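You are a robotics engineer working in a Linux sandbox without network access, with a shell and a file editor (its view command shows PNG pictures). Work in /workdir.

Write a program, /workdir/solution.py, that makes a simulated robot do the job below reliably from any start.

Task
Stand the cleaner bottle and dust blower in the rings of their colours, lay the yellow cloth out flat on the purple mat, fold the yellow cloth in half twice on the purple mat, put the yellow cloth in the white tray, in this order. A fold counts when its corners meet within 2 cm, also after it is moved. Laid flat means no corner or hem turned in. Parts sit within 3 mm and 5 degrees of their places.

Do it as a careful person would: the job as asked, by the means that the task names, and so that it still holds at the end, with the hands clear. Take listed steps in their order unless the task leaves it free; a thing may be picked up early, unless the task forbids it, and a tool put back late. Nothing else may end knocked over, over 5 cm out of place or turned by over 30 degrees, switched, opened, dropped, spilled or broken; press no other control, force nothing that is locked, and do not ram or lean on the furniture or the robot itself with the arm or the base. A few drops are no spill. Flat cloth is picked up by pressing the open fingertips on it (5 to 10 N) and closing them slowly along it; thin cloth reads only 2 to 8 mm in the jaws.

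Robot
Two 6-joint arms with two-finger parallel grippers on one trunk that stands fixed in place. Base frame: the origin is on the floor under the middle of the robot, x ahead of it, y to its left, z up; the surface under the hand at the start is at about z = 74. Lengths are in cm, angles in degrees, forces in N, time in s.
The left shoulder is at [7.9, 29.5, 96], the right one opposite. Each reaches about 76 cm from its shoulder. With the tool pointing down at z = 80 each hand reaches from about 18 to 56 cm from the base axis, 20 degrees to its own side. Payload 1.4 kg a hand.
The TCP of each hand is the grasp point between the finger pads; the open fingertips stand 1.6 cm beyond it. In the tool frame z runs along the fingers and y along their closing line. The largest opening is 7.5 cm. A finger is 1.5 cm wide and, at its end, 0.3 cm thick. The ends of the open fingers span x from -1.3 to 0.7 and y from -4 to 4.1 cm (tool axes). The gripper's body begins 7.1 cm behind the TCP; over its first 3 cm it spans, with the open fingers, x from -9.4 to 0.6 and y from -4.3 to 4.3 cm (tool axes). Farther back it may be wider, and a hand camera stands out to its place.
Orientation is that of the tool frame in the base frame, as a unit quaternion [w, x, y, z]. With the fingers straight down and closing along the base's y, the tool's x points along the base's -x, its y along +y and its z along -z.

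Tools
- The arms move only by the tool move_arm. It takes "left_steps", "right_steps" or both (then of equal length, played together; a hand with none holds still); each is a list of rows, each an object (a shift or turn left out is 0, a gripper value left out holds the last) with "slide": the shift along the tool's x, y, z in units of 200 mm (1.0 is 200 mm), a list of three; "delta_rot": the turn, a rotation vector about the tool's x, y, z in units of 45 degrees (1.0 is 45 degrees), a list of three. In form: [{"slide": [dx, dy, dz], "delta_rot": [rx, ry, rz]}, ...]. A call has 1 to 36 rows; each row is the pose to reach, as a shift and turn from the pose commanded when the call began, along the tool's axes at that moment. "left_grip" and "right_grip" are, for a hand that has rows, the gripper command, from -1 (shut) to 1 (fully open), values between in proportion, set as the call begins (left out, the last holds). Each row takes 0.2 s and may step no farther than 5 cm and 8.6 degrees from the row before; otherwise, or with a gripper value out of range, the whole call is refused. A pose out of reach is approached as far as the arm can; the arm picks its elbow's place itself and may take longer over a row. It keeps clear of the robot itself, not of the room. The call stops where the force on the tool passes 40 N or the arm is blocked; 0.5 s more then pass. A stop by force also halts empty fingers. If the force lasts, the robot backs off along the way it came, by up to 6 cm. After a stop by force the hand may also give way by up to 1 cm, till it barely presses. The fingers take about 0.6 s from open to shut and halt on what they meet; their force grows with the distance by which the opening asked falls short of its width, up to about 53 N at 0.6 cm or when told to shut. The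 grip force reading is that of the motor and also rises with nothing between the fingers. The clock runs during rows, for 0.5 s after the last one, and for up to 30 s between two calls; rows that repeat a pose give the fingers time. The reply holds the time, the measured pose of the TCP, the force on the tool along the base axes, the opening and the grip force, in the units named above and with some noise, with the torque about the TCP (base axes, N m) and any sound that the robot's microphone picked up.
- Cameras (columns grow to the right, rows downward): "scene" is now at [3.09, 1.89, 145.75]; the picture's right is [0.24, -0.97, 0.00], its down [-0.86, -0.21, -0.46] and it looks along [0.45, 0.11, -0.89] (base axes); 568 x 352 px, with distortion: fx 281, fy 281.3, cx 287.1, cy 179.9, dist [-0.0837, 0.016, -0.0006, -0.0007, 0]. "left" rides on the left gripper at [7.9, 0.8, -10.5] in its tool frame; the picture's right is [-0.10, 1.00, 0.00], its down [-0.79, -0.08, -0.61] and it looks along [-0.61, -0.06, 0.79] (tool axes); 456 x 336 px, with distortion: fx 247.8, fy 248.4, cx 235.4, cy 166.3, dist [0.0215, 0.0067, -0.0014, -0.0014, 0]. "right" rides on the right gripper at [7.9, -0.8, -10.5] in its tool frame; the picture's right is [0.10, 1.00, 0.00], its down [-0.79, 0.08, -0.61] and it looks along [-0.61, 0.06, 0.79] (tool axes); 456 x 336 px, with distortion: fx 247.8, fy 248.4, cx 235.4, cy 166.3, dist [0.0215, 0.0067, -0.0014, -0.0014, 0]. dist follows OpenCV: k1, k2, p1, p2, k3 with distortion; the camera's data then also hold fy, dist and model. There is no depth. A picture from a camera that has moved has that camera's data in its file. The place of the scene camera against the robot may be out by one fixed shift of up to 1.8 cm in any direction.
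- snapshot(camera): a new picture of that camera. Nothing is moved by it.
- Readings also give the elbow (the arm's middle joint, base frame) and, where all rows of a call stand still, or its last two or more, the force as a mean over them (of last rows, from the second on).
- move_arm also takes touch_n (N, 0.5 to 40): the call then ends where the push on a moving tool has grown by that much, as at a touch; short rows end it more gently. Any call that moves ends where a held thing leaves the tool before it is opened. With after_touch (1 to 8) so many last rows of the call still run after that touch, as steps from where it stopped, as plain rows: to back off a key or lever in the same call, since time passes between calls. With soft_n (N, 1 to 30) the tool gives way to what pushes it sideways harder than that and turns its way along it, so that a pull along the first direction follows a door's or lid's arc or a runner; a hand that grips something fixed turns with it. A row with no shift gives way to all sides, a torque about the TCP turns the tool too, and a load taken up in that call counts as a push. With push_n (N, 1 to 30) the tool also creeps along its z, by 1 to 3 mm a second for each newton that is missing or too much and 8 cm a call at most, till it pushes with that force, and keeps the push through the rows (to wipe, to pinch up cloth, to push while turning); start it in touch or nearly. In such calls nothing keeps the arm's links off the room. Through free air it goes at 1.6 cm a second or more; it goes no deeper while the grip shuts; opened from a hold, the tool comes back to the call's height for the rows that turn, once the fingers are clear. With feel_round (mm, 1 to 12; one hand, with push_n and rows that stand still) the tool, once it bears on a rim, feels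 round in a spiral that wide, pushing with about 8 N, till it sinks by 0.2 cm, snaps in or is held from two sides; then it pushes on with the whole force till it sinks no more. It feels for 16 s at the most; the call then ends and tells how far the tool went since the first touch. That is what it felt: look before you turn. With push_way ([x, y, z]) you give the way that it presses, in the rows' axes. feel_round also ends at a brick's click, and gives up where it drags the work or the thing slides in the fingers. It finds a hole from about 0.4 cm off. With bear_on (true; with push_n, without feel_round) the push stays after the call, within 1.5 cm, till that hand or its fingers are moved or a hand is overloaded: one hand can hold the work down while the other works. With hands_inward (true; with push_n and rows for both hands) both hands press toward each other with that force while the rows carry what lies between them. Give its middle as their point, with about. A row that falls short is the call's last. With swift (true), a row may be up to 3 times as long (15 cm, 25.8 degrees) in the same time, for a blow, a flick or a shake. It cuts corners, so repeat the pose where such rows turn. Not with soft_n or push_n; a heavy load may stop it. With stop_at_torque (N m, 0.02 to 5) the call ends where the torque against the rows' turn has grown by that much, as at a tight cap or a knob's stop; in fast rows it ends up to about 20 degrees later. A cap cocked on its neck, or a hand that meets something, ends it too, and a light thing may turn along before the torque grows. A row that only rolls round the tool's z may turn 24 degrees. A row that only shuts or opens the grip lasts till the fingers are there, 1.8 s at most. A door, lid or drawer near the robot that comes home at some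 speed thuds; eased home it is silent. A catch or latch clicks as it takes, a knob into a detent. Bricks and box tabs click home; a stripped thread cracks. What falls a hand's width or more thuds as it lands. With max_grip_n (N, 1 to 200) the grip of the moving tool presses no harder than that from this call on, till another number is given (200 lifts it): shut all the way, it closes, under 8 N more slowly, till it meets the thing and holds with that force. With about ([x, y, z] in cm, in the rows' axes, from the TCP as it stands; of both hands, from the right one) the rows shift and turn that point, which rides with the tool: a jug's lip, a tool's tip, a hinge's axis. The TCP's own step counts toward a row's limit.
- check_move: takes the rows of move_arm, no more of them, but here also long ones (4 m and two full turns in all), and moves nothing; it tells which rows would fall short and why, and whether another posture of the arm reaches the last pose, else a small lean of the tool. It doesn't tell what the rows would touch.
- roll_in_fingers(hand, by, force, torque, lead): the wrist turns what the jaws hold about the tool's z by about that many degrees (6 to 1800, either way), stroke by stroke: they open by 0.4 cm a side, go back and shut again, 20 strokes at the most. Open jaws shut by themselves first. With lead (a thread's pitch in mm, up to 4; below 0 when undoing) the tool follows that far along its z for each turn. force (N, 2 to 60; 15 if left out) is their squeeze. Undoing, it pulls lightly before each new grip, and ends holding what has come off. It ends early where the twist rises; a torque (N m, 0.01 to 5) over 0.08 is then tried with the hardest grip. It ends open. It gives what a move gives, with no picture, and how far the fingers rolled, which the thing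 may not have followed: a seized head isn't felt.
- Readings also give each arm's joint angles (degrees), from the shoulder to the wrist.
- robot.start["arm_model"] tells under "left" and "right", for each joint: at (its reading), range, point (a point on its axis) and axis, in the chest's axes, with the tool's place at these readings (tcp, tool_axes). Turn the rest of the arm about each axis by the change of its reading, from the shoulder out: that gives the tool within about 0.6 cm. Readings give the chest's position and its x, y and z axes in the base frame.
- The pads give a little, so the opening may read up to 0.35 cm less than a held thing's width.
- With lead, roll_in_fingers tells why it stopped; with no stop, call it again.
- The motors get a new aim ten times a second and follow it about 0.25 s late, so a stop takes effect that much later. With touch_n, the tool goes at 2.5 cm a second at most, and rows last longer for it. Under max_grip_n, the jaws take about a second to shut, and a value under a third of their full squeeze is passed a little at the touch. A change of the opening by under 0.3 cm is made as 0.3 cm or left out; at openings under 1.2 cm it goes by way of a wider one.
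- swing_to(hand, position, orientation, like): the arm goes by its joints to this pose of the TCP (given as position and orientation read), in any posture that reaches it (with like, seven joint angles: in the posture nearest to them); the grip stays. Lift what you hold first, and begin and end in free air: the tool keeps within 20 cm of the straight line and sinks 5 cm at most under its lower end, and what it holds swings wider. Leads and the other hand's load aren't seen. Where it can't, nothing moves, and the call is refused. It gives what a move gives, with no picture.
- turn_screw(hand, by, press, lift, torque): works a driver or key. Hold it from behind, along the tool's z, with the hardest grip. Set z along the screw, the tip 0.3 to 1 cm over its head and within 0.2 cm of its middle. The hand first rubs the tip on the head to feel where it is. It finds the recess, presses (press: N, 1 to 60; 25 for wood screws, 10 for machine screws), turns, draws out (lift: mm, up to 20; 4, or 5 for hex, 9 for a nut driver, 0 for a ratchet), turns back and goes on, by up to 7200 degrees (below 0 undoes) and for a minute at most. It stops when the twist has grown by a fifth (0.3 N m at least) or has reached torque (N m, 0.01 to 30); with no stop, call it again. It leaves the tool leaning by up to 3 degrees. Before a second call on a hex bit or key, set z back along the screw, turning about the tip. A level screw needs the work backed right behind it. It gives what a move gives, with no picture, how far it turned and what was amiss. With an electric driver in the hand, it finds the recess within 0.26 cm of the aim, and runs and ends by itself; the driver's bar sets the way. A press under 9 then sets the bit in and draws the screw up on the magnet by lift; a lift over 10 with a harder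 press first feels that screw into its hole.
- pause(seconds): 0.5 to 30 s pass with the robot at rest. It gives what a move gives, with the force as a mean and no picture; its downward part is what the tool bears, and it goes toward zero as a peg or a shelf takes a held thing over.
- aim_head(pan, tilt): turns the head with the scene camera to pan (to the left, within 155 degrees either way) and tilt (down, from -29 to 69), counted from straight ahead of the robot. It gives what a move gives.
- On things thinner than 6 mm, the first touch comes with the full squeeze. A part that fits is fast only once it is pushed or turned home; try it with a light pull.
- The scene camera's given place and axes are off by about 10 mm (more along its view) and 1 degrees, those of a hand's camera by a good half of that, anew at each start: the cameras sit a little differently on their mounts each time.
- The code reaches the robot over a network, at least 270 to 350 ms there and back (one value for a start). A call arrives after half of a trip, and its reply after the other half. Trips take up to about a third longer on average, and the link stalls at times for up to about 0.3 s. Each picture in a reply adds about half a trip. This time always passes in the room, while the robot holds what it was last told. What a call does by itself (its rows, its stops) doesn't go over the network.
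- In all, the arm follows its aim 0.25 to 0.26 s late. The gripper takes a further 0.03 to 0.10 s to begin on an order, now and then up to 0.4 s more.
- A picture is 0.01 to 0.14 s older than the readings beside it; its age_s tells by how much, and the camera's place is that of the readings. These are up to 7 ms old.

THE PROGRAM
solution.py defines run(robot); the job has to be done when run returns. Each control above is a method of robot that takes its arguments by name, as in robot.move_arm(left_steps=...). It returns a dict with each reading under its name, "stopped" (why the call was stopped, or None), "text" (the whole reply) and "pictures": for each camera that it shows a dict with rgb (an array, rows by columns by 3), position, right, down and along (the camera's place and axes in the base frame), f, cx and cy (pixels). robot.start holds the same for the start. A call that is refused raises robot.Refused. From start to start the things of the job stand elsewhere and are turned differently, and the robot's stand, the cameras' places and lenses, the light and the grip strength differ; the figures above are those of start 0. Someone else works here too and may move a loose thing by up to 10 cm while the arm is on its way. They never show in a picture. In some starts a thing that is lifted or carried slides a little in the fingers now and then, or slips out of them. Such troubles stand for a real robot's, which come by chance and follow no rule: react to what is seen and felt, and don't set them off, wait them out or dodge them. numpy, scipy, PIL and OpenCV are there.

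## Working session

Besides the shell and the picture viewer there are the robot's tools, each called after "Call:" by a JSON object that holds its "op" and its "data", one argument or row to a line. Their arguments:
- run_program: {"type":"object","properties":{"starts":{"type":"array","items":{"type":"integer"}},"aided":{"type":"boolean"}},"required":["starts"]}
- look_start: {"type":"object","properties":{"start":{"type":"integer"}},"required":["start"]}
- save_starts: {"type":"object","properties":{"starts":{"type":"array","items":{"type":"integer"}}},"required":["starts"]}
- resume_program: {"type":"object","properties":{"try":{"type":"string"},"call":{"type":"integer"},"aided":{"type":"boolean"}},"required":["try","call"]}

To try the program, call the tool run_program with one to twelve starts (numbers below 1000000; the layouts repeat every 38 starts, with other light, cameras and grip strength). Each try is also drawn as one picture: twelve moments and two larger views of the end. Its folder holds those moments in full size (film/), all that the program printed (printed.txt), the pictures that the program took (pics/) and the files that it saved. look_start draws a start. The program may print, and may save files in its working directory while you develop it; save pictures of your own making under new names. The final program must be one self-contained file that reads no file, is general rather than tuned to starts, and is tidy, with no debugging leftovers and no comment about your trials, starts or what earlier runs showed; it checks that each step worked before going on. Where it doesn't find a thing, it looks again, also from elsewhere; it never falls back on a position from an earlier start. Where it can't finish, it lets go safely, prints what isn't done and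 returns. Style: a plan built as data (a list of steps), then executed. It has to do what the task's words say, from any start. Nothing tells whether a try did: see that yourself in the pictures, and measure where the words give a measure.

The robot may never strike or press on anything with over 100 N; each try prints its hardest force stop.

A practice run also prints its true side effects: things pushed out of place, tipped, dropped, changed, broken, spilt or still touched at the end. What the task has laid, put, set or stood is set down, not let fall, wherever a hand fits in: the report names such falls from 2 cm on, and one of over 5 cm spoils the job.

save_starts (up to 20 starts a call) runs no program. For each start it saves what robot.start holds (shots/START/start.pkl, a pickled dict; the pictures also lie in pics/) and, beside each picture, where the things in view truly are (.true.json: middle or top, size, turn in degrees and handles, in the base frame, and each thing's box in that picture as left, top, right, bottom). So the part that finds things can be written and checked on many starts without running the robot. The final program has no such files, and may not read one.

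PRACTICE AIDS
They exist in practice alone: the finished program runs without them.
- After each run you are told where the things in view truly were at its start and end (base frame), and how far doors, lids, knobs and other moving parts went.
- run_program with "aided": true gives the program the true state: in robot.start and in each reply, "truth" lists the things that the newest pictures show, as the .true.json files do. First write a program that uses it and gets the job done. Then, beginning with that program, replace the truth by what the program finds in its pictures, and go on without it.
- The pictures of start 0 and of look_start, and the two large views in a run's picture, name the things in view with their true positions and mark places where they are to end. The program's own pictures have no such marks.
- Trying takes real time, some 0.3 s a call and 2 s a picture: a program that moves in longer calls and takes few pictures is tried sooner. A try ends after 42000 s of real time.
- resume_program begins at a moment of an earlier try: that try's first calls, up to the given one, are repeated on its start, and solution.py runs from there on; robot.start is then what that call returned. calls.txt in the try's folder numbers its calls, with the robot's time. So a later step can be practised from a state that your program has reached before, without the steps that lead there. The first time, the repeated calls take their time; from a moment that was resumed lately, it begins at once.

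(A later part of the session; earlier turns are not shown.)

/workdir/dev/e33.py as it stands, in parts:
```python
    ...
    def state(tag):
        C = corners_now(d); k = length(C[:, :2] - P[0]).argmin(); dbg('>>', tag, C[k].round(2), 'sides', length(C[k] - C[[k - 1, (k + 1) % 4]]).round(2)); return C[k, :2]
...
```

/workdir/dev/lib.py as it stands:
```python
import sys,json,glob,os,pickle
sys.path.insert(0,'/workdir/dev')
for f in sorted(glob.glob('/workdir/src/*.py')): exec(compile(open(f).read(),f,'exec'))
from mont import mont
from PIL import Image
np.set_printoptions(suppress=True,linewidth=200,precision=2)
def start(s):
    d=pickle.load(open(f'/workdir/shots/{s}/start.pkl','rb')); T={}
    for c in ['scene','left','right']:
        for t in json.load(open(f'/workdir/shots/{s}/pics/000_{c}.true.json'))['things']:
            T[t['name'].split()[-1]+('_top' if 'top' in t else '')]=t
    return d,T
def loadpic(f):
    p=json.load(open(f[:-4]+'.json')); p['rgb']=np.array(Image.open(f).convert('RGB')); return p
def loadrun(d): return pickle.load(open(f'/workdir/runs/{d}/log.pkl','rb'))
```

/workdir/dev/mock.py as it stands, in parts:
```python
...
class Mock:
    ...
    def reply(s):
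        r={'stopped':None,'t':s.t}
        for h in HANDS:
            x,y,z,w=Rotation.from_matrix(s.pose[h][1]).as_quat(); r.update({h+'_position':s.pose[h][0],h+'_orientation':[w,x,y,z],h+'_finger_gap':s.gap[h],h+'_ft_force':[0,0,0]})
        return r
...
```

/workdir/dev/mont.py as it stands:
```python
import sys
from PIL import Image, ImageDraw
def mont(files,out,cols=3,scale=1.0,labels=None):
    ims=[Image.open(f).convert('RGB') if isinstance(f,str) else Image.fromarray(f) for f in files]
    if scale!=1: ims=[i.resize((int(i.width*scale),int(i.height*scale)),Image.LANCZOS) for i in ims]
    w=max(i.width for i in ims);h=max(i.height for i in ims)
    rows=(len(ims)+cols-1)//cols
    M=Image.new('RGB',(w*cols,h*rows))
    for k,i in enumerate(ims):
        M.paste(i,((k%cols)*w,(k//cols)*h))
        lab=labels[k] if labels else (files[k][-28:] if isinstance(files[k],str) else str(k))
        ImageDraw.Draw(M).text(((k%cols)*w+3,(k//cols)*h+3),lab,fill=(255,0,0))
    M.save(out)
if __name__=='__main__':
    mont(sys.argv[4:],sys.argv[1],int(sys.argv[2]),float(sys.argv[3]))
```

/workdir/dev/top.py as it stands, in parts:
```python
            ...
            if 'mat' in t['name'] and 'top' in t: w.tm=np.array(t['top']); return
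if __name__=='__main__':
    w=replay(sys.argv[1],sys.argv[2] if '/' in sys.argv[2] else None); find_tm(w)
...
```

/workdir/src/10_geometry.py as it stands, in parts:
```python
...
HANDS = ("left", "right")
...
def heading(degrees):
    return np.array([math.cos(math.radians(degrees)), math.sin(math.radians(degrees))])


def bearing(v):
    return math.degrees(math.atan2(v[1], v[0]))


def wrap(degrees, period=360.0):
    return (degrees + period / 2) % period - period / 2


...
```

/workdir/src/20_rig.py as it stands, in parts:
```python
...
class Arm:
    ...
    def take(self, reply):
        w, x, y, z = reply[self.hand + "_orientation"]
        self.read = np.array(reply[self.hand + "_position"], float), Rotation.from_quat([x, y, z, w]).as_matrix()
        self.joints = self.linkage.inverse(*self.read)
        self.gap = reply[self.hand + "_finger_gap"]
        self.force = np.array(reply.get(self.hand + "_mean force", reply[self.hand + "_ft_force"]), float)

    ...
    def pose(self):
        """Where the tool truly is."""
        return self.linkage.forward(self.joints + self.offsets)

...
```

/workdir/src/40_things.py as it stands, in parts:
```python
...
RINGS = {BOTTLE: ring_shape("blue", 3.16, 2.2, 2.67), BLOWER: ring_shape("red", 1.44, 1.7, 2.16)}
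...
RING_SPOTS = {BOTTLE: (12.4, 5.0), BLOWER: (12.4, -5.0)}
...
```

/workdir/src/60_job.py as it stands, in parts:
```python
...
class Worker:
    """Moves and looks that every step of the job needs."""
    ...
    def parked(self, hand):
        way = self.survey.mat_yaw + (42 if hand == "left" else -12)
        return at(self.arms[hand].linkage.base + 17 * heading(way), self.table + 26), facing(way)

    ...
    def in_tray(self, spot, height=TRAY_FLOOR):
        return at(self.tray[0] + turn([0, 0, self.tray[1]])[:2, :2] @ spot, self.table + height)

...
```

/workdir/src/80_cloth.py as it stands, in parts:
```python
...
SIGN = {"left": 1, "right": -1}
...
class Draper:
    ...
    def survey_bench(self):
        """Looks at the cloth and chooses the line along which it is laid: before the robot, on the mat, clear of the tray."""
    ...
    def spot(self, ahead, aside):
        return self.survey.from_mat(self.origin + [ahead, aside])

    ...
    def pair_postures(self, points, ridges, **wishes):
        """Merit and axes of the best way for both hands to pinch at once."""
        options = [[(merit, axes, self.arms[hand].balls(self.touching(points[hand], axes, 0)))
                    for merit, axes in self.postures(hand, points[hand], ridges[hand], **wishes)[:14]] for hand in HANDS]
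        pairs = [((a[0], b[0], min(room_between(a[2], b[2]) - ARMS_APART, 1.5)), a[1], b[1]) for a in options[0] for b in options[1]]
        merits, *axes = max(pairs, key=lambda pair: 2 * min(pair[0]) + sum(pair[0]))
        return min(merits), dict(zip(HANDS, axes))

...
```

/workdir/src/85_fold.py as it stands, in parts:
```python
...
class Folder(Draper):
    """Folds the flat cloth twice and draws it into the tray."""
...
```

```bash
cd /workdir && cat src/70_stand.py | head -330; cat dev/mock.py
```

```text
class Stander:
    """Stands the bottle and the blower in their rings."""

    def __init__(self, worker):
        self.worker = worker
        self.rig, self.survey, self.poses = worker.rig, worker.survey, worker.poses

    def on_bench(self, point):
        x, y = self.survey.to_mat(point)
        return abs(x) < MAT[0] / 2 + 1 and abs(y) < 56

    def ring_spot(self, thing):
        return self.worker.in_tray(RING_SPOTS[thing])

    def spot_in(self, view, thing):
        """Looks for a thing all over one picture and notes its pose."""
        RINGS[thing].blot(view, (self.ring_spot(thing), np.eye(3)), 1.0)
        score, pose = thing.find(view, self.worker.table, self.on_bench)
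        if score < 0.18:
            return False
        standing = pose[1][2, 2] > 0.5
        self.poses[thing] = thing.fit(view, pose, [1, 1, 0.2, 0.5, 0.5, 0.5] if standing else [1, 1, 0.6, 6, 6, 10])[1]
        return True

    def locate(self, thing):
        """Finds the tray and both things; for the one wanted, with the hands' cameras too if need be."""
        worker = self.worker
        view = worker.overview()
        if not worker.locate_tray(view) and not worker.tray:
            raise Trouble("the tray is not in sight")
        seen = {each: self.spot_in(view, each) for each in RINGS}
        if seen[thing]:
            return
        for hand, arm in worker.arms.items():
            for reach, twist in ((30, 0), (30, 50), (42, 85), (30, -50), (42, -85)):
                way = arm.bearing_to(self.survey.mat_middle)
                worker.travel(hand, (at(arm.linkage.base + reach * heading(way), worker.table + 22), facing(way + twist, 5)))
                if self.spot_in(self.survey.look(hand), thing):
                    return
            worker.park(hand)
        raise Trouble(f"the {thing.name} is not in sight")

    @staticmethod
    def way_in(grasp):
        """The far and the near pose on the way to a grasp, then the grasp."""
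        return [shifted(grasp, grasp[1] @ back) for back in ([3.5, 0, -13], [2, 0, -4], [0, 0, 0])]

    @staticmethod
    def upright(hold, spot, yaw):
        """The tool's pose that stands a held thing on a spot."""
        axis = hold[1][:, 2]
        axes = facing(yaw, math.degrees(math.atan2(-axis[0], -axis[2])))
        axes = turn(np.degrees(np.cross(axes @ axis, UP))) @ axes
        return spot - axes @ hold[0], axes

    def best_setting(self, hand, thing, hold, spot):
        """Merit and yaw of the best way to stand a held thing on a spot."""
        options = []
        for twist in range(-90, 91, 15):
            yaw = self.worker.arms[hand].bearing_to(spot) + twist
            pose = self.upright(hold, spot, yaw)
            margin = self.worker.margin(hand, self.way_in(pose) + [shifted(pose, 5 * UP)], thing)
            options.append((min(margin, 1.5) - 0.008 * abs(twist), yaw))
        return max(options)

    def grasps(self, hand, thing):
        """Ways to take a thing where it is, the best first: merit, the tool's pose and the hold that it gives."""
        base, frame = self.poses[thing]
        axis = frame[:, 2]
        point = base + axis * GRIP_LEVEL[thing]
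        if axis[2] > 0.9:
            way = self.worker.arms[hand].bearing_to(point)
            styles = [(way + twist, lean, 0.008 * abs(twist) + 0.02 * abs(lean - 22))
                      for lean in (14, 22, 32, 44, 56, 64, 72) for twist in range(-90, 91, 15)]
        else:
            styles = [(bearing(axis) + twist, lean, 0) for twist in (0, 180) for lean in (-33, -22, -10, 10, 25, 35, 44)]
        options = []
        for yaw, lean, cost in styles:
            grasp = point, facing(yaw, lean)
            margin = self.worker.margin(hand, self.way_in(grasp) + [shifted(grasp, 5 * UP)], thing)
            options.append((min(margin, 1.5) - cost, grasp, ((base - point) @ grasp[1], grasp[1].T @ frame)))
        return sorted(options, key=lambda option: -option[0])

    def free_spots(self, thing):
        """Places on the mat where a thing can be put down for a new grasp, those near its ring first."""
        spots = at(self.survey.from_mat(grid(18, 6) - [4, 0]), self.worker.table)
        spots = spots[self.worker.free_space(spots + 3 * UP, thing) > 8]
        return spots[np.argsort(length(spots - self.ring_spot(thing)))][::2]

    def plan(self, thing):
        """Hand, grasp and the spot to stand the thing on: None for its ring, if one grasp allows that."""
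        options = {}
        for hand in HANDS:
            for merit, grasp, hold in self.grasps(hand, thing):
                if merit > -1.3:
                    options.setdefault((hand, round(math.atan2(hold[1][0, 2], hold[1][2, 2]), 1)), (merit, grasp, hold))
        standing = self.poses[thing][1][2, 2] > 0.9
        for spot in [None] * int(standing) + list(self.free_spots(thing)):
            plans = []
            for (hand, _), (merit, grasp, hold) in options.items():
                setting = self.best_setting(hand, thing, hold, self.ring_spot(thing) if spot is None else spot)[0]
                if setting > -0.3:
                    plans.append((merit + setting, hand, grasp, spot))
            if plans:
                return max(plans, key=lambda plan: plan[0])[1:]
        return None

    def lay_anew(self, thing):
        """Lays a fallen thing down where a hand can take it so as to stand it up."""
        merit, grasp, hand = max(((*self.grasps(hand, thing)[0][:2], hand) for hand in HANDS), key=lambda option: option[0])
        if merit < -1.3:
            raise Trouble(f"no hand gets at the {thing.name}")
        hold = self.pick(hand, thing, grasp)
        if hold is None:
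            return
        for spot in self.free_spots(thing)[::-1]:
            for twist in (80, -80, 120, -120, 40, -40, 0):
                pose = spot + thing.radius * UP, turn([0, 0, twist]) @ grasp[1]
                if self.worker.margin(hand, self.way_in(pose), load=(thing, hold)) > 1:
                    self.poses[thing] = pose[0] + pose[1] @ hold[0], pose[1] @ hold[1]
                    if self.plan(thing):
                        self.worker.travel(hand, shifted(pose, 4 * UP), (thing, hold), step=2.5)
                        self.rig.move({hand: shifted(pose, -0.3 * UP)}, step=0.5, touch_n=7)
                        return self.let_go(hand)
        self.rig.move({hand: grasp}, step=0.5, touch_n=7)
        self.let_go(hand)
        raise Trouble(f"the {thing.name} cannot be stood up")

    def pick(self, hand, thing, grasp):
        """Goes to a thing, looking again on the way, and grips it; gives the hold, or None if that failed."""
        worker, arm = self.worker, self.worker.arms[hand]
        if not worker.travel(hand, self.way_in(grasp)[0], opening=JAWS, hold=1):
            return None
        standing = self.poses[thing][1][2, 2] > 0.9
        spread = [1, 1, 0.25, 1, 1, 1] if standing else [1, 1, 0.6, 6, 6, 10]
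        for stage in (1, 2, 3):
            view = self.survey.look(hand)
            score, pose = thing.search(view, self.poses[thing], 3 if stage == 1 else 0.9, 0.3)
            share, pose = thing.fit(view, pose, spread)
            point = pose[0] + pose[1][:, 2] * GRIP_LEVEL[thing]
            if score < 0.2 or share < 0.4 or length(point - grasp[0]) > (4, 1.5, 1)[stage - 1]:
                self.rig.move({hand: self.way_in(grasp)[0]})
                return None
            self.poses[thing] = pose
            twist = 0 if standing else wrap(bearing(pose[1][:, 2]) - bearing(grasp[1][:, 1]) - 90, 180)
            grasp = point, turn([0, 0, twist]) @ grasp[1]
            if not self.rig.move({hand: self.way_in(grasp)[min(stage, 2)]}, step=2, hold=1, exact=stage > 1):
                self.rig.move({hand: self.way_in(grasp)[0]})
                return None
        position, axes = arm.pose
        hold = (pose[0] - position) @ axes * [1, 0, 1], axes.T @ pose[1]
        self.rig.grip([hand], 0, max_grip_n=20)
        self.rig.grip([hand], 0)
        if not (self.holding(hand) and self.rig.move({hand: shifted(arm.goal, 5 * UP)}, step=1.5)):
            self.let_go(hand)
            return None
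        return hold

    def holding(self, hand):
        return 2.5 < self.worker.arms[hand].gap < 5.4

    def let_go(self, hand):
        self.rig.grip([hand], JAWS)
        self.rig.move({hand: self.way_in(self.worker.arms[hand].goal)[1::-1]}, step=2, hold=1)

    def see_hold(self, hand, view, thing, hold):
        """The hold as a picture shows it; the thing may have slid or turned between the fingers."""
        position, axes = self.worker.arms[hand].pose

        def turned(roll, pitch):
            change = axes @ turn([0, pitch, 0]) @ turn([roll, 0, 0])
            return position + change @ hold[0], change @ hold[1]

        roll = max(range(-20, 21, 2), key=lambda angle: thing.likeness(view, turned(angle, 0))[0] * (1 if angle else 1.2))
        guesses, slides = [], np.arange(-1, 4.1, 0.5)
        for pitch in range(-40, 41, 8):
            pose = turned(roll, pitch)
            scores = thing.likeness(view, pose, -slides[:, None] * pose[1][:, 2])
            guesses += [(score * (1 if pitch or slide else 1.3) - 0.002 * abs(pitch), shifted(pose, -slide * pose[1][:, 2]))
                        for score, slide in zip(scores, slides)]
        fits = [(0.25, turned(roll, 0))]
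        for favour, pose in ((0.1, turned(roll, 0)), (-0.05, max(guesses, key=lambda guess: guess[0])[1])):
            along = np.c_[np.cross(axes[:, 1], pose[1][:, 2]), axes[:, 1], pose[1][:, 2]]
            share, pose = thing.fit(view, pose, [0.1, 0.15, 0.4, 4 if roll else 1.5, 3, 1], along, SQUEEZED[thing])
            fits.append((share + favour, pose))
        pose = max(fits, key=lambda fit: fit[0])[1]
        return (pose[0] - position) @ axes, axes.T @ pose[1]

    def held_pose(self, hand, hold):
        position, axes = self.worker.arms[hand].pose
        return position + axes @ hold[0], axes @ hold[1]

    def lower(self, hand, hold, spot, yaw):
        """Lowers the held thing till it bears on something; gives how high its foot is then over the spot."""
        for touch in (5, 7, 8, 9):
            before = self.held_pose(hand, hold)[0][2]
            self.rig.move({hand: self.upright(hold, spot - 0.9 * UP, yaw)}, step=0.4, exact=touch == 5, touch_n=touch)
            height = self.held_pose(hand, hold)[0][2]
            if (touch > 5 and before - height < 0.25) or height < spot[2] + 0.3 or not self.holding(hand):
                break
        return height - spot[2]

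    def set_down(self, hand, thing, hold, spot):
        """Stands the held thing on the mat."""
        yaw = self.best_setting(hand, thing, hold, spot)[1]
        lift = max(0, self.worker.table + 14 - self.worker.arms[hand].goal[0][2])
        self.worker.travel(hand, shifted(self.worker.arms[hand].goal, lift * UP), (thing, hold), step=2.5)
        for height in (5, 1.5):
            if self.holding(hand):
                self.worker.travel(hand, self.upright(hold, spot + height * UP, yaw), (thing, hold), step=2.5, hold=1)
                hold = self.see_hold(hand, self.survey.look(hand), thing, hold)
        if self.holding(hand):
            self.lower(hand, hold, spot, yaw)
        self.let_go(hand)

    def beside_ring(self, hand, thing, hold, yaw):
        """Poses with the held thing next to its ring, those first from which the camera sees all of the ring."""
        spot, options = self.ring_spot(thing), []
        ring = spot + at([(RINGS[thing].radius + 1) * heading(way) for way in range(0, 360, 45)], 1)
        for side in (-9, -6, 6, 9):
            for dip in (0, 15, 30, 45):
                for back in (2.5, 6, 10, 14):
                    shift = at(side * heading(yaw + 90) - back * heading(yaw), max(RINGS[thing].height, 2.6) + 1.8)
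                    position, axes = self.upright(hold, spot + shift, yaw)
                    pose = position, axes @ turn([0, dip, 0])
                    eye = position + pose[1] @ self.survey.mounts[hand][0]
                    x, _, z = (spot - eye) @ pose[1]
                    hidden = thing.hides((position + pose[1] @ hold[0], pose[1] @ hold[1]), ring, eye, reach=28).mean()
                    margin = self.worker.margin(hand, [pose], load=(thing, hold))
                    options.append((min(margin, 1) + min(-x / z - 0.27, 0) * 10 - 2 * hidden -
                                    0.01 * dip - 0.03 * back - 0.03 * abs(side), pose))
        return [pose for _, pose in sorted(options, key=lambda option: -option[0])]

    def see_ring(self, hand, thing, hold):
        """The hold and the ring's place from one picture; the latter is None if the ring is not there."""
        view = self.survey.look(hand)
        hold = self.see_hold(hand, view, thing, hold)
        ring, held = RINGS[thing], self.held_pose(hand, hold)
        thing.blot(view, held)
        score, pose = ring.search(view, (self.ring_spot(thing), np.eye(3)), 3, 0.3)
        fits = [ring.fit(view, shifted(pose, shift * view.axes[:, 1] * [1, 1, 0]), [1, 1, 0.25, 0.3, 0.3, 0.3], cover=(thing, held))
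                for shift in (0, -0.5, 0.5)]
        share, pose = max(fits, key=lambda fit: fit[0])
        return hold, pose[0] if share > 0.6 and score > 0.4 else None

    def line_up(self, hand, thing, hold, spot, yaw):
        """The ring's place, corrected sideways by a picture with the held thing over it."""
        view, held, along = self.survey.look(hand), self.held_pose(hand, hold), turn([0, 0, yaw])
        share, pose = RINGS[thing].fit(view, (spot, np.eye(3)), [0.03, 0.3, 0.03, 0.1, 0.1, 0.1], along, cover=(thing, held))
        return pose[0] if share > 0.4 else spot

    def insert(self, hand, thing, hold):
        """Carries the held thing to its ring and lowers it in; gives whether it stands there, and the hold."""
        worker, rim, unseen = self.worker, RINGS[thing].height, 0
        for nudge in [(0, 0), (0, 0), (0.4, 0), (-0.4, 0), (0, 0.4), (0, -0.4), (0.75, 0), (-0.75, 0)]:
            yaw = self.best_setting(hand, thing, hold, self.ring_spot(thing))[1]
            worker.travel(hand, self.beside_ring(hand, thing, hold, yaw)[unseen], (thing, hold), step=2.5, hold=1)
            if not self.holding(hand):
                break
            hold, spot = self.see_ring(hand, thing, hold)
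            if spot is None:
                worker.locate_tray(self.survey.look("scene"))
                unseen += 1
                continue
            merit, yaw = self.best_setting(hand, thing, hold, spot)
            if merit < -0.7:
                break
            self.rig.move({hand: self.upright(hold, spot + (rim + 2.2) * UP, yaw)}, step=1.5, exact=True)
            self.rig.move({hand: self.upright(hold, spot + (rim + 1.4) * UP, yaw)}, step=0.5, hold=1, exact=True)
            spot = self.line_up(hand, thing, hold, spot, yaw) + turn([0, 0, yaw]) @ at(nudge, 0)
            self.rig.move({hand: self.upright(hold, spot + (rim + 0.6) * UP, yaw)}, step=0.5, hold=1, exact=True)
            if self.holding(hand) and self.lower(hand, hold, spot, yaw) < 0.7 and self.holding(hand):
                self.poses[thing] = spot, np.eye(3)
                return True, hold
            if not self.holding(hand):
                break
            clear = spot[2] + rim + 2 - self.held_pose(hand, hold)[0][2]
            self.rig.move({hand: shifted(worker.arms[hand].goal, max(clear, 1.5) * UP)}, step=1)
        return False, hold

    def stands(self, view, thing, spot, leeway):
        """Whether a picture shows the thing upright on a spot."""
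        score, pose = thing.search(view, (spot, np.eye(3)), 2.4, 0.3)
        pose = thing.fit(view, pose, [1, 1, 0.2, 0.5, 0.5, 0.5], cover=(RINGS[thing], (spot, np.eye(3))))[1]
        return score > 0.18 and length(pose[0][:2] - spot[:2]) < leeway

    def stand(self, thing):
        for _ in range(10):
            self.locate(thing)
            plan = self.plan(thing)
            if plan is None:
                self.lay_anew(thing)
                continue
            hand, grasp, spot = plan
            hold = self.pick(hand, thing, grasp)
            if hold is None:
                continue
            seated, hold = self.insert(hand, thing, hold) if spot is None else (False, hold)
            if seated:
                self.let_go(hand)
                spot = self.poses[thing][0]
                if self.stands(self.survey.look(hand), thing, spot, 1.0) or self.stands(self.worker.overview(), thing, spot, 1.0):
                    return
            elif self.holding(hand):
                spots = self.free_spots(thing) if spot is None else [spot]
                self.set_down(hand, thing, hold, max(spots, key=lambda s: min(self.best_setting(hand, thing, hold, s)[0], 1)))
            else:
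                self.let_go(hand)
        raise Trouble(f"the {thing.name} does not stand in its ring")
# kinematic stand-in for the robot with a painted cloth: finds crashes and tight spots in the cloth steps
exec(open('/workdir/dev/lib.py').read())
class Mock:
    class Refused(Exception): pass
    def __init__(s,n):
        s.start,s.T=start(n); s.pose={h:Arm(h,s.start).read for h in HANDS}; s.gap={h:7.5 for h in HANDS}; s.t=0; s.poly=None
        s.mount={}
        for h in HANDS:
            v=View(s.start['pictures'][h]); s.mount[h]=((v.position-s.pose[h][0])@s.pose[h][1], s.pose[h][1].T@v.axes)
    def reply(s):
        r={'stopped':None,'t':s.t}
        for h in HANDS:
            x,y,z,w=Rotation.from_matrix(s.pose[h][1]).as_quat(); r.update({h+'_position':s.pose[h][0],h+'_orientation':[w,x,y,z],h+'_finger_gap':s.gap[h],h+'_ft_force':[0,0,0]})
        return r
    def move_arm(s,**k):
        w=s.w; rows={}
        for h in HANDS:
            if h+'_steps' in k:
                p,a=w.arms[h].told; rows[h]=[(p+a@np.array(r.get('slide',[0,0,0]))*20,a@turn(np.array(r.get('delta_rot',[0,0,0]))*45)) for r in k[h+'_steps']]
                if h+'_grip' in k: s.gap[h]=max(.25,(k[h+'_grip']+1)*3.75)
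        n=len(next(iter(rows.values()))); s.t+=n*.2+.9
        import sys; f=sys._getframe(1); names=[]
        while f: names.append(f.f_code.co_name); f=f.f_back
        name='<'.join(x for x in names if x not in('call','move','sweep','carry','<module>','travel','run_all'))
        worst={}
        for i in range(n):
            for h in rows: s.pose[h]=rows[h][i]
            room=room_between(*[w.arms[h].balls(s.pose[h]) for h in HANDS]); worst['room']=min(worst.get('room',(99,)),(room-4,i))
            for h in rows:
                b=hand_balls(s.gap[h]); pts=s.pose[h][0]+b[:,:3]@s.pose[h][1].T
                worst[h+' free']=min(worst.get(h+' free',(99,)),((w.free_space(pts,None)-b[:,3]).min()-1,i))
                worst[h+' table']=min(worst.get(h+' table',(99,)),((pts[:,2]-74-b[:,3])[b[:,2]<-3].min(),i))
                worst[h+' slack']=min(worst.get(h+' slack',(99,)),(w.arms[h].slack(s.pose[h])/4-.5,i))
        bad={k:'%.1f@%d/%d'%(v[0],v[1],n) for k,v in worst.items() if v[0]<0}
        if bad: print('    ',name,bad)
        if 'push_n' in k:
            for h in rows: p,a=s.pose[h]; s.pose[h]=at(p,74-TIP*a[2,2]),a
        return s.reply()
    def aim_head(s,**k): return s.reply()
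    def snapshot(s,camera):
        pic=dict(s.start['pictures'][camera])
        if camera in HANDS:
            p,a=s.pose[camera]; pos,ax=p+a@s.mount[camera][0],a@s.mount[camera][1]
        else: pos=np.array(pic['position']); ax=turn([0,0,bearing(s.w.survey.from_mat([0,3]))])@turn([0,60,0])@np.array([[0,0,1],[-1,0,0],[0,-1,0.]])
        pic.update(position=pos,right=ax[:,0],down=ax[:,1],along=ax[:,2]); v=View(pic)
        im=np.zeros(pic['rgb'].shape,np.uint8); im[:]=(100,60,170)
        P=s.poly() if callable(s.poly) else s.poly
        P=np.vstack([np.linspace(a,b,30) for a,b in zip(P,np.roll(P,-1,0))]); P=at(P,74.2); P=P[(P-pos)@ax[:,2]>3]
        cv2.fillPoly(im,[np.round(v.project(P)*8).astype(np.int32)],(200,160,20),cv2.LINE_AA,3); pic['rgb']=im
        return dict(s.reply(),pictures={camera:pic})
def run_all(n):
    r=Mock(n); w=r.w=Worker(r); T=r.T; yaw=-45 if n==14 else 0
    w.survey.state[33:36]=*T['mat_top']['top'][:2],yaw
    tr=T.get('tray') or T.get('tray_top'); w.tray=(np.array((tr.get('centre') or tr['top'])[:2]),yaw); w.locate_tray=lambda v:True
    for t in RINGS: w.poses[t]=w.in_tray(RING_SPOTS[t]),np.eye(3)
    print('start',n,'mat',w.survey.mat_middle,'tray',w.survey.to_mat(w.tray[0]))
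    for h in HANDS: r.pose[h]=w.parked(h); w.arms[h].take(r.reply()); w.arms[h].told=w.arms[h].read
    d=Spreader(w); f=Folder(w); r.poly=np.array([[30,-10],[40,-10],[40,0],[30,0.]]); d.survey_bench()
    box=lambda x0,x1,y0,y1: np.array([d.spot(*p) for p in ((x0,y0),(x1,y0),(x1,y1),(x0,y1))])
    def step(name,fn):
        try: t=r.t; fn(); print('  ',name,'ok %.0fs'%(r.t-t))
        except Setback as e: print('  ',name,'SETBACK',e); d.put_down(); f.put_down()
    def hook(obj,name,poly):
        old=getattr(obj,name)
        def g(*a,**k): x=old(*a,**k); r.poly=poly; return x
        setattr(obj,name,g)
    r.poly=np.array([w.survey.from_mat(p) for p in ((-20,-42),(-3,-40),(0,-28),(-18,-26))])
    hook(d,'trail',np.array([d.spot(*p) for p in ((39,-38),(49,-10),(40,6),(31,-10))]))
    step('open_out',lambda:d.open_out(d.survey_bench(),0))
    for rot in (0,-25):
        r.poly=(box(33,66,-17.5,17.5)-d.spot(48,0))@turn([0,0,rot])[:2,:2].T+d.spot(48,0)
        step('clean %d'%rot,lambda:d.lay_by_clean_hem(d.survey_bench()) or print('   no clean hem'))
    step('tips',lambda:d.lay_by_tips(d.survey_bench()) or print('   no tips'))
    r.poly=box(27.5,62.9,-17.7,17.7); print('   flat',d.is_flat(d.survey_bench()))
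    hook(f,'pinch_hem',box(32,52,-17.7,17.7)); hook(f,'pat',box(34.6,52,-17.7,17.7)); step('fold1',f.fold_away); del f.pat
    hook(f,'pinch_left_edge',box(34.6,52,-11,10)); hook(f,'pat',box(34.6,52,-11,6.4)); step('fold2',f.fold_across); del f.pinch_left_edge
    hook(f,'pinch_left_edge',np.array([w.in_tray(np.array(CLOTH_SPOT)+p)[:2] for p in ((-8.7,-8.7),(8.7,-8.7),(8.7,8.7),(-8.7,8.7))])); step('tray',f.draw_into_tray)
    step('fetch',lambda:d.open_out(d.survey_bench(),0))
    w.park()
for n in sys.argv[1:]: run_all(int(n))
```

```bash
cd /workdir && cut -c1-200 runs/026_start0/dbg.txt | grep -v "<" | head -30; echo; cat dev/e13.py | head -50; echo; tail -n 12 runs/05[456]_start0/dbg.txt | cut -c1-220; python - <<'E'
import pickle
D=pickle.load(open('/workdir/runs/055_start0/log.pkl','rb'))
for l in D['log'][::-1]:
    c=[t for t in l[2].get('truth',[]) if 'cloth' in t['name']]
    if c: print(c); break
E
```

```text
[6] pressed left h 0.19 off [ 0.02 -0.  ] [-1.39  0.71  6.63]
[8] edge open 4.5 out 0.8 force 6 tilt 0 before (-1.1 -3.3 0.5) (-1.4 -1.9 0.6) - -
[11]    closed 0.28 (0.5 -3.0 0.7) (0.5 -1.7 0.6) - -
[14]    lifted 0.28 (0.5 -3.0 4.9) (0.6 -1.6 4.9) - -
[17] pressed left h 0.19 off [0.05 0.06] [-0.78 -0.54  6.27]
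[21]    net (0.2 0.4) (-0.5 -0.3) (0.3 0.8) (0.3 0.7)
[27] pressed right h -0.21 off [-0.01 -0.04] [0.28 0.02 8.1 ]
[29] edge open 5.5 out 0.6 force 6 tilt 0 before - - (-2.1 -2.0 0.3) (-0.3 -4.5 0.1)
[32]    closed 0.24 - - (0.1 -0.8 0.4) (-0.7 -2.9 0.5)
[35]    lifted 0.24 - - (0.0 -0.8 4.6) (-0.7 -4.1 0.1)
[39] pressed right h -0.12 off [-0.01  0.03] [-1.59 -0.66  7.93]
[43]    net (0.2 -0.1) (2.3 -1.8) (-1.4 -0.6) (-0.4 -0.2)
[49] pressed left h 0.15 off [-0.07  0.05] [ 0.34  0.17 11.84]
[51] edge open 6 out 1.5 force 10 tilt 0 before (-0.2 -5.6 0.9) (-1.7 -1.9 0.5) - -
[54]    closed 0.74 (-1.1 -5.1 1.5) (0.2 -1.8 0.6) - -
[57]    lifted 0.7 (-0.0 -5.8 4.7) (0.4 -1.7 4.5) - -
[61] pressed left h 0.12 off [ 0.11 -0.03] [-1.58  0.23 11.82]
[65]    net (1.1 0.2) (0.1 -0.2) (0.7 0.0) (0.6 0.4)
[71] pressed right h -0.19 off [-0.03 -0.04] [-1.21 -0.25 11.96]
[73] edge open 7 out 1 force 10 tilt 0 before - - (0.7 4.7 0.2) (-2.5 2.0 0.1)
[76]    closed 0.4 - - (0.2 3.0 3.8) (-0.1 1.6 1.0)
[79]    lifted 0.35 - - (0.8 2.9 7.8) (0.0 1.7 5.0)
[83] pressed right h -0.23 off [0.04 0.06] [ 0.97  1.26 12.06]
[87]    net (-0.1 -0.1) (0.6 -0.4) (1.6 -1.1) (0.2 -0.6)

def exp_lay(robot, depth, inset, opening):
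    w, d = resumed(robot, '018_start0/stood')
    d.release('right'); sheet = report(d, 'before')
    P = sheet.points[sheet.four(w.survey.mat_yaw)]; u = unit(P[3] - P[0]); n = -left_of(u)
    D = SIDE - sum(corner_c(d, h, c, n, s * u, depth, inset, opening) for h, c, s in (('left', P[3], -1), ('right', P[0], 1)))
    dbg('apart', d.apart(), D)
    def pair(st, **k): d.carry({h: [d.tips(h, x, s * sp / 2, z, -s * 90, 8) for x, z, sp in st] for h, s in SIGN.items()}, **k)
    pair([(45, 20, D - .5), (60, 39, D), (68, 39, D)], hold=4); peek('hang'); peek('hang', 'left'); peek('hang', 'right'); dbg('forces', [a.force for a in d.arms.values()])
    pair([(67, 34, D), (40, 6, D), (32, 2.5, D), (31, 2, D - .4)]); peek('laid', 'left'); peek('laid', 'right')
    d.release(*HANDS); peek('freed', 'left'); peek('freed', 'right')
    sheet = report(d, 'lay2'); save_state(w, 'lay2')
    P = sheet.points[sheet.four(w.survey.mat_yaw)]; u = unit(P[2] - P[1]); n = -left_of(u)
    slide(d, {'left': P[2] - 3 * u - 4 * n, 'right': P[1] + 3 * u - 4 * n}, 7 * n, lean=25); peek('slid', 'left'); peek('slid', 'right')
    sheet = report(d, 'slid'); save_state(w, 'slid')
def fold_test(robot, opening, shift):
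    w, d = resumed(robot, '015_start0/flat')
    sheet = report(d, 'before'); P = sheet.points[sheet.four(w.survey.mat_yaw)]
    for h, (a, b) in zip(HANDS, ((P[2], P[3]), (P[0], P[1]))):
        n = left_of(unit(b - a)); p = (a + b) / 2 + 1.3 * n
        axes = d.hover(h, p, n, 3.5, 15); peek('hem', h)
        d.pinch(h, p, axes)
    D = d.apart() + .5
    def pair(st, **k): d.carry({h: [d.tips(h, x, s * sp / 2, z, -s * 88, 10, s * t) for x, z, sp, t in st] for h, s in SIGN.items()}, **k)
    x0 = d.on_bench(p)[0]
    pair([(x0, 10, D, 0), (x0 + 4, 21, D, 10), (57, 20, D, 20)], hold=4); peek('hang1'); peek('hang1', 'left')
    pair([(55, 16, D, 30), (42, 4, D, 35), (34, 1.5, D, 40), (33, .8, D - .5, 40)], step=2)
    w.rig.grip(HANDS, 2.5); d.held.clear()
    w.sweep({h: [shifted(w.tips(h), v) for v in ([-2, 0, .5], [-4, 0, 9])] for h in HANDS}); peek('f1', 'left'); peek('f1', 'right')
    sheet = report(d, 'fold1'); save_state(w, 'fold1')
    P = sheet.points[sheet.four(w.survey.mat_yaw)]; c = P.mean(0); n = unit(P[1] + P[2] - P[0] - P[3])
    d.pinch('left', c + shift * n, d.hover('left', c + shift * n, n, opening)); peek('two', 'left')
    x, y = d.on_bench(c + shift * n)
    d.carry({'left': [d.tips('left', x, y, 10, 0), d.tips('left', x, y - 3, 22, 0), d.tips('left', x, y - 13, 21, 0)]}, hold=3); peek('hang2')
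    d.carry({'left': [d.tips('left', x, y - 12, 17, 0), d.tips('left', x, y + 2, 4, 0, 10, -30), d.tips('left', x, y + 9, 1, 0, 10, -40)]}, step=2)
    w.rig.grip(['left'], 3); d.held.clear()
    w.sweep({'left': [shifted(w.tips('left'), v) for v in ([0, 2, .5], [0, 4, 9])]}); peek('f2', 'left')
    report(d, 'fold2'); save_state(w, 'fold2')
def run(robot):
    dbg('t', robot.start['t'], os.getcwd(), time.time())
    try:
        if robot.start['right_finger_gap'] < 1: exp_lay(robot, 1.9, 1.2, 3.2)
        else: fold_test(robot, 7, 0)
    except (Trouble, Setback) as e:
        dbg('TROUBLE', e); peek('trouble')
    finally:
        dump(robot, TAGS); dbg('end', time.time())

==> runs/054_start0/dbg.txt <==
  File "solution.py", line 1976, in run
    try: f(robot)
         ~^^^^^^^
  File "solution.py", line 2002, in go
    mid_fold(d, true_quad(d), way=(-1, 1)[run_number() % 2])
    ~~~~~~~~^^^^^^^^^^^^^^^^^^^^^^^^^^^^^^^^^^^^^^^^^^^^^^^^
  File "solution.py", line 1992, in mid_fold
    d.pinch(points, axes, 1); span = d.apart(); x0, y0 = d.middle()
                                                         ^^^^^^^^
AttributeError: 'Folder' object has no attribute 'middle'

[11] == END t=354

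==> runs/055_start0/dbg.txt <==
  File "solution.py", line 1976, in run
    try: f(robot)
         ~^^^^^^^
  File "solution.py", line 2002, in go
    mid_fold(d, true_quad(d), way=(-1, 1)[run_number() % 2])
    ~~~~~~~~^^^^^^^^^^^^^^^^^^^^^^^^^^^^^^^^^^^^^^^^^^^^^^^^
  File "solution.py", line 1992, in mid_fold
    d.pinch(points, axes, 1); span = d.apart(); x0, y0 = d.middle()
                                                         ^^^^^^^^
AttributeError: 'Folder' object has no attribute 'middle'

[11] == END t=354

==> runs/056_start0/dbg.txt <==
[2]   <survey_bench> t=330 open 0.97 top 1.5 (30.4 21.5 0.3) (65.0 20.3 1.1) (63.2 -15.0 0.5) (28.7 -11.8 1.4) sides [34.6 35.4 34.7 33.3]
[3]   <c> t=330 open 0.97 top 1.5 (30.4 21.5 0.3) (65.0 20.3 1.1) (63.2 -15.0 0.5) (28.7 -11.8 1.4) sides [34.6 35.4 34.7 33.3]
[11]    pinched left [47.3 15.7] yaw -93 lean 8 gap 0.26 right [ 46.2 -15.7] yaw 87 lean 8 gap 0.25
[13]   <hang> t=359 open 0.10 top 21.8 (56.8 20.7 4.7) (58.9 20.5 4.9) (57.3 -14.3 4.4) (54.9 -13.1 4.5) sides [ 2.1 34.8  2.6 33.9]
[13] hanging [[56.8, 20.7, 4.7], [58.9, 20.5, 4.9], [57.3, -14.3, 4.4], [54.9, -13.1, 4.5]]
[15]   <laid> t=365 open 0.47 top 3.0 (48.3 21.4 0.7) (48.5 21.4 1.8) (48.9 -13.8 1.2) (48.6 -13.0 0.1) sides [ 1.1 35.2  1.4 34.4]
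[15] laid max 1.39  L 1.12 (0.2 -0.0 1.1) R 1.39 (0.3 -0.8 1.1)
[19]   <fold1> t=373 open 0.49 top 1.9 (48.3 21.4 0.6) (48.6 21.4 1.7) (48.9 -13.8 1.2) (48.6 -13.0 0.1) sides [ 1.1 35.2  1.4 34.4]
[19] == FOLD1 max 1.39  L 1.14 (0.3 -0.0 1.1) R 1.39 (0.3 -0.8 1.1)
[19] == END t=373
[{'name': 'yellow cloth', 'centre': [47.6, 3.8, 74.4], 'corners': [[63.9, 21.1, 75.1], [32.4, 22.0, 74.4], [31.6, -12.6, 75.4], [63.1, -14.4, 74.6]], 'top_z': 76.7, 'own_corners': [[32.4, 22.0, 74.4], [63.9, 21.1, 75.1], [63.1, -14.4, 74.6], [31.6, -12.6, 75.4]], 'lies_open': 0.91}]
```

```bash
cd /workdir && tail -n 3 runs/05[4-8]_start0/calls.txt | cut -c1-160; cat dev/lib.py; ls runs/055_start0
```

```text
==> runs/054_start0/calls.txt <==
157 345.8 s move_arm
158 353.0 s move_arm
159 354.5 s move_arm

==> runs/055_start0/calls.txt <==
157 345.8 s move_arm
158 353.0 s move_arm
159 354.4 s move_arm

==> runs/056_start0/calls.txt <==
165 368.0 s move_arm
166 373.3 s move_arm
167 373.6 s snapshot

==> runs/057_start0/calls.txt <==
165 368.5 s move_arm
166 373.4 s move_arm
167 373.7 s snapshot

==> runs/058_start0/calls.txt <==
193 440.3 s move_arm
194 440.7 s snapshot
195 441.2 s snapshot
import sys,json,glob,os,pickle
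sys.path.insert(0,'/workdir/dev')
for f in sorted(glob.glob('/workdir/src/*.py')): exec(compile(open(f).read(),f,'exec'))
from mont import mont
from PIL import Image
np.set_printoptions(suppress=True,linewidth=200,precision=2)
def start(s):
    d=pickle.load(open(f'/workdir/shots/{s}/start.pkl','rb')); T={}
    for c in ['scene','left','right']:
        for t in json.load(open(f'/workdir/shots/{s}/pics/000_{c}.true.json'))['things']:
            T[t['name'].split()[-1]+('_top' if 'top' in t else '')]=t
    return d,T
def loadpic(f):
    p=json.load(open(f[:-4]+'.json')); p['rgb']=np.array(Image.open(f).convert('RGB')); return p
def loadrun(d): return pickle.load(open(f'/workdir/runs/{d}/log.pkl','rb'))
calls.txt
dbg.txt
film
film.png
log.pkl
pics
printed.txt
solution.py
```

```bash
cd /workdir && ls runs/056_start0/film runs/056_start0/pics | head -40; python - <<'E'
from PIL import Image
im=Image.open('/workdir/runs/056_start0/film.png'); print(im.size)
E
```

```text
runs/056_start0/film:
00_328s.png
01_328s.png
02_328s.png
03_330s.png
04_330s.png
05_353s.png
06_353s.png
07_359s.png
08_365s.png
09_374s.png
10_374s.png
11_374s.png

runs/056_start0/pics:
184_scene.json
184_scene.png
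186_scene.json
186_scene.png
187_scene.json
187_scene.png
198_scene.json
198_scene.png
200_scene.json
200_scene.png
204_scene.json
204_scene.png
(1280, 1000)
```

View /workdir/runs/056_start0/film.png

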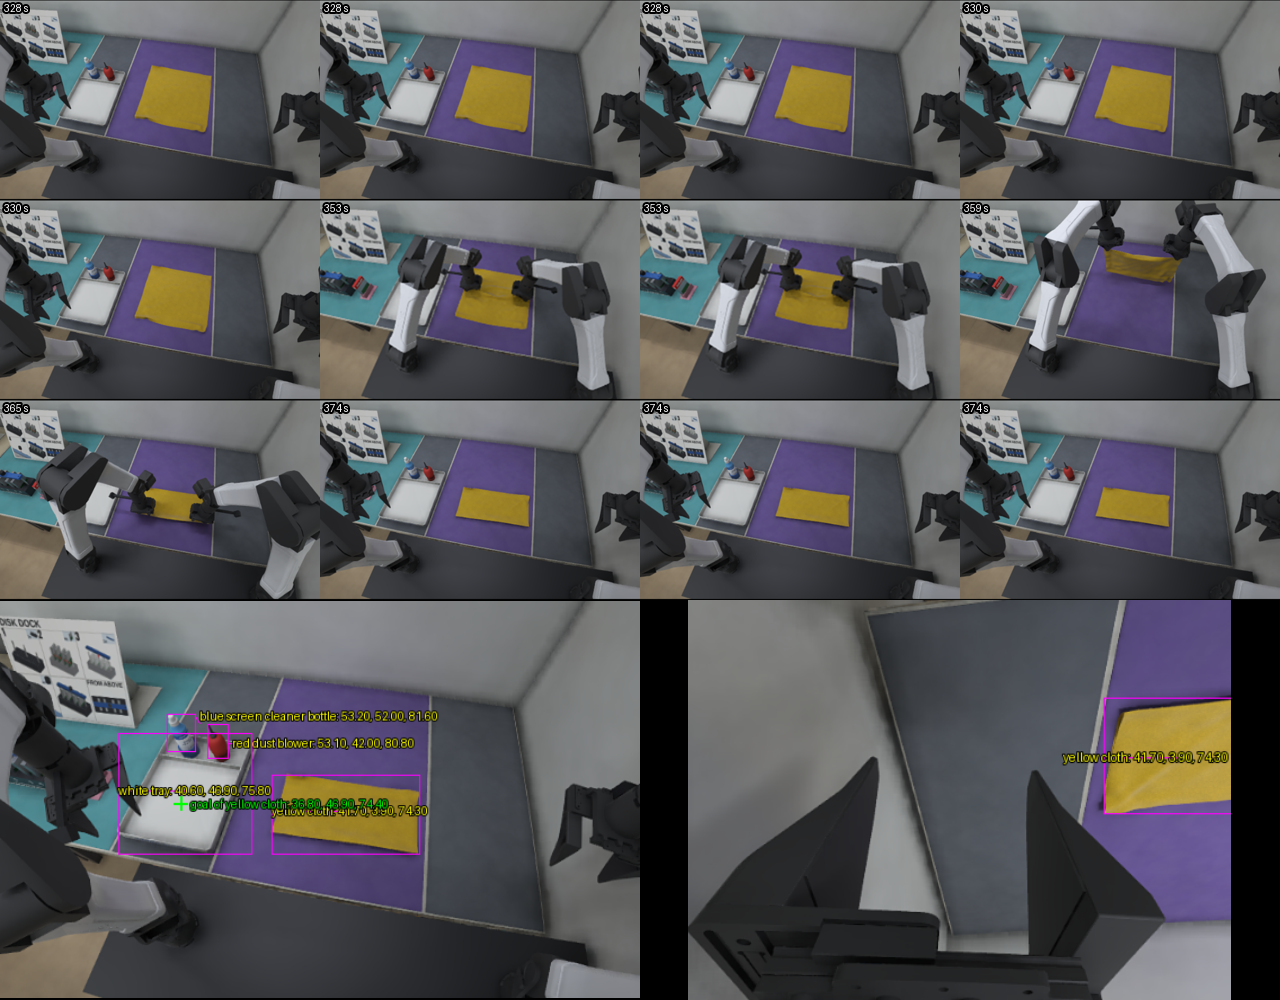

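```bash
cd /workdir && cat > dev/k1.py <<'E'
import sys
src=open('/workdir/dev/mock.py').read().split("for n in sys.argv")[0]; exec(src)
def setup(n):
    r=Mock(n); w=r.w=Worker(r); T=r.T; yaw=-45 if n==14 else 0
    w.survey.state[33:36]=*T['mat_top']['top'][:2],yaw
    tr=T.get('tray') or T.get('tray_top'); w.tray=(np.array((tr.get('centre') or tr['top'])[:2]),yaw); w.locate_tray=lambda v:True
    for t in RINGS: w.poses[t]=w.in_tray(RING_SPOTS[t]),np.eye(3)
    for h in HANDS: r.pose[h]=w.parked(h); w.arms[h].take(r.reply()); w.arms[h].told=w.arms[h].read
    d=Folder(w); r.poly=np.array([[30,-10],[40,-10],[40,0],[30,0.]]); d.survey_bench(); return r,w,d
if __name__=='__main__':
  r,w,d=setup(int(sys.argv[1]))
  print(w.survey.mat_middle,d.spot(0,0),d.near,d.tray_side)
  for beta in (0,-20,-35,-45,-60,-90,-120,-135,-145,-160,-180):
    out=[]
    for c in ((40,0),(44,0),(48,0),(44,-6),(44,6)):
        u=heading(beta); P={h:d.spot(*c)-s*7.3*u for h,s in SIGN.items()}
        m,ax=d.pair_postures(P,{'left':u,'right':-u},twists=(0,))
        f=lambda a:'%4.0f/%3.0f'%(wrap(bearing(a[:2,1])-90), math.degrees(math.asin(a[:2,2]@heading(bearing(a[:2,1])-90))))
        out.append('%5.1f %s %s'%(m,f(ax['left']),f(ax['right'])))
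    print('%4d'%beta,' | '.join(out))
E
python dev/k1.py 0
```

```text
[54.6  8.6] [0.01 4.1 ] 19.990000000000002 29.999999999999996
   0  -1.9 -180/-20    0/ 24 |  -2.1    0/ 44    0/ 24 |  -2.6    0/ 44    0/ 31 |  -2.1    0/ 44    0/ 24 |  -3.2    0/ 44    0/ 38
 -20  -0.3  -20/ 38  160/  0 |  -0.4  -20/ 44  160/ -8 |  -3.2  -20/ 44  -20/ 38 |  -1.3  -20/ 44  -20/  8 |  -3.8  -20/ 44  -20/ 44
 -35   1.2  -35/ 38  145/ 16 |   0.7  -35/ 44  145/  0 |  -2.8  -35/ 44  145/-20 |   0.7  -35/ 44  145/  0 |  -8.5  -35/ 38  -35/ 44
 -45   1.3  -45/ 31  135/ 24 |   0.7  -45/ 44  135/  8 |  -5.7  -45/ 38  -45/ 44 |   1.2  -45/ 38  135/ 16 | -13.2  -45/ 44  135/ -8
 -60   1.3  -60/ 24  120/ 31 |   1.3  -60/ 24  120/ 31 |  -6.8  -60/ 38  120/ 16 |   1.3  -60/ 24  120/ 31 |  -3.8  -60/ 16  120/ 38
 -90   1.3  -90/ 24   90/ 31 |   1.3  -90/ 24   90/ 31 |   1.3  -90/ 24   90/ 31 |   1.3  -90/ 24   90/ 31 |   1.3  -90/ 24   90/ 31
-120   1.3 -120/ 24   60/ 31 |   1.3 -120/ 24   60/ 31 |   1.3 -120/ 24   60/ 31 |   1.3 -120/ 24   60/ 31 |   1.3 -120/ 24   60/ 31
-135   1.2 -135/ 16   45/ 38 |   1.2 -135/ 16   45/ 38 |   0.7 -135/  8   45/ 44 |   1.2 -135/ 16   45/ 38 |   0.9   45/ -8   45/ 38
-145   0.9   35/ -8   35/ 38 |   0.7 -145/  0   35/ 44 |   0.3 -145/  0   35/ 44 |   0.7 -145/  8   35/ 44 |   0.9   35/ -8   35/ 38
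-160  -0.7   20/  0   20/ 44 |  -1.3   20/  8   20/ 44 |  -2.1   20/ 24   20/ 44 |  -0.8 -160/ -8   20/ 44 |   0.2   20/  0   20/ 44
-180  -1.9    0/ 24 -180/-20 |  -2.1    0/ 24    0/ 44 |  -2.1    0/ 24    0/ 44 |  -2.1    0/ 24    0/ 44 |  -1.3    0/  8    0/ 44
```

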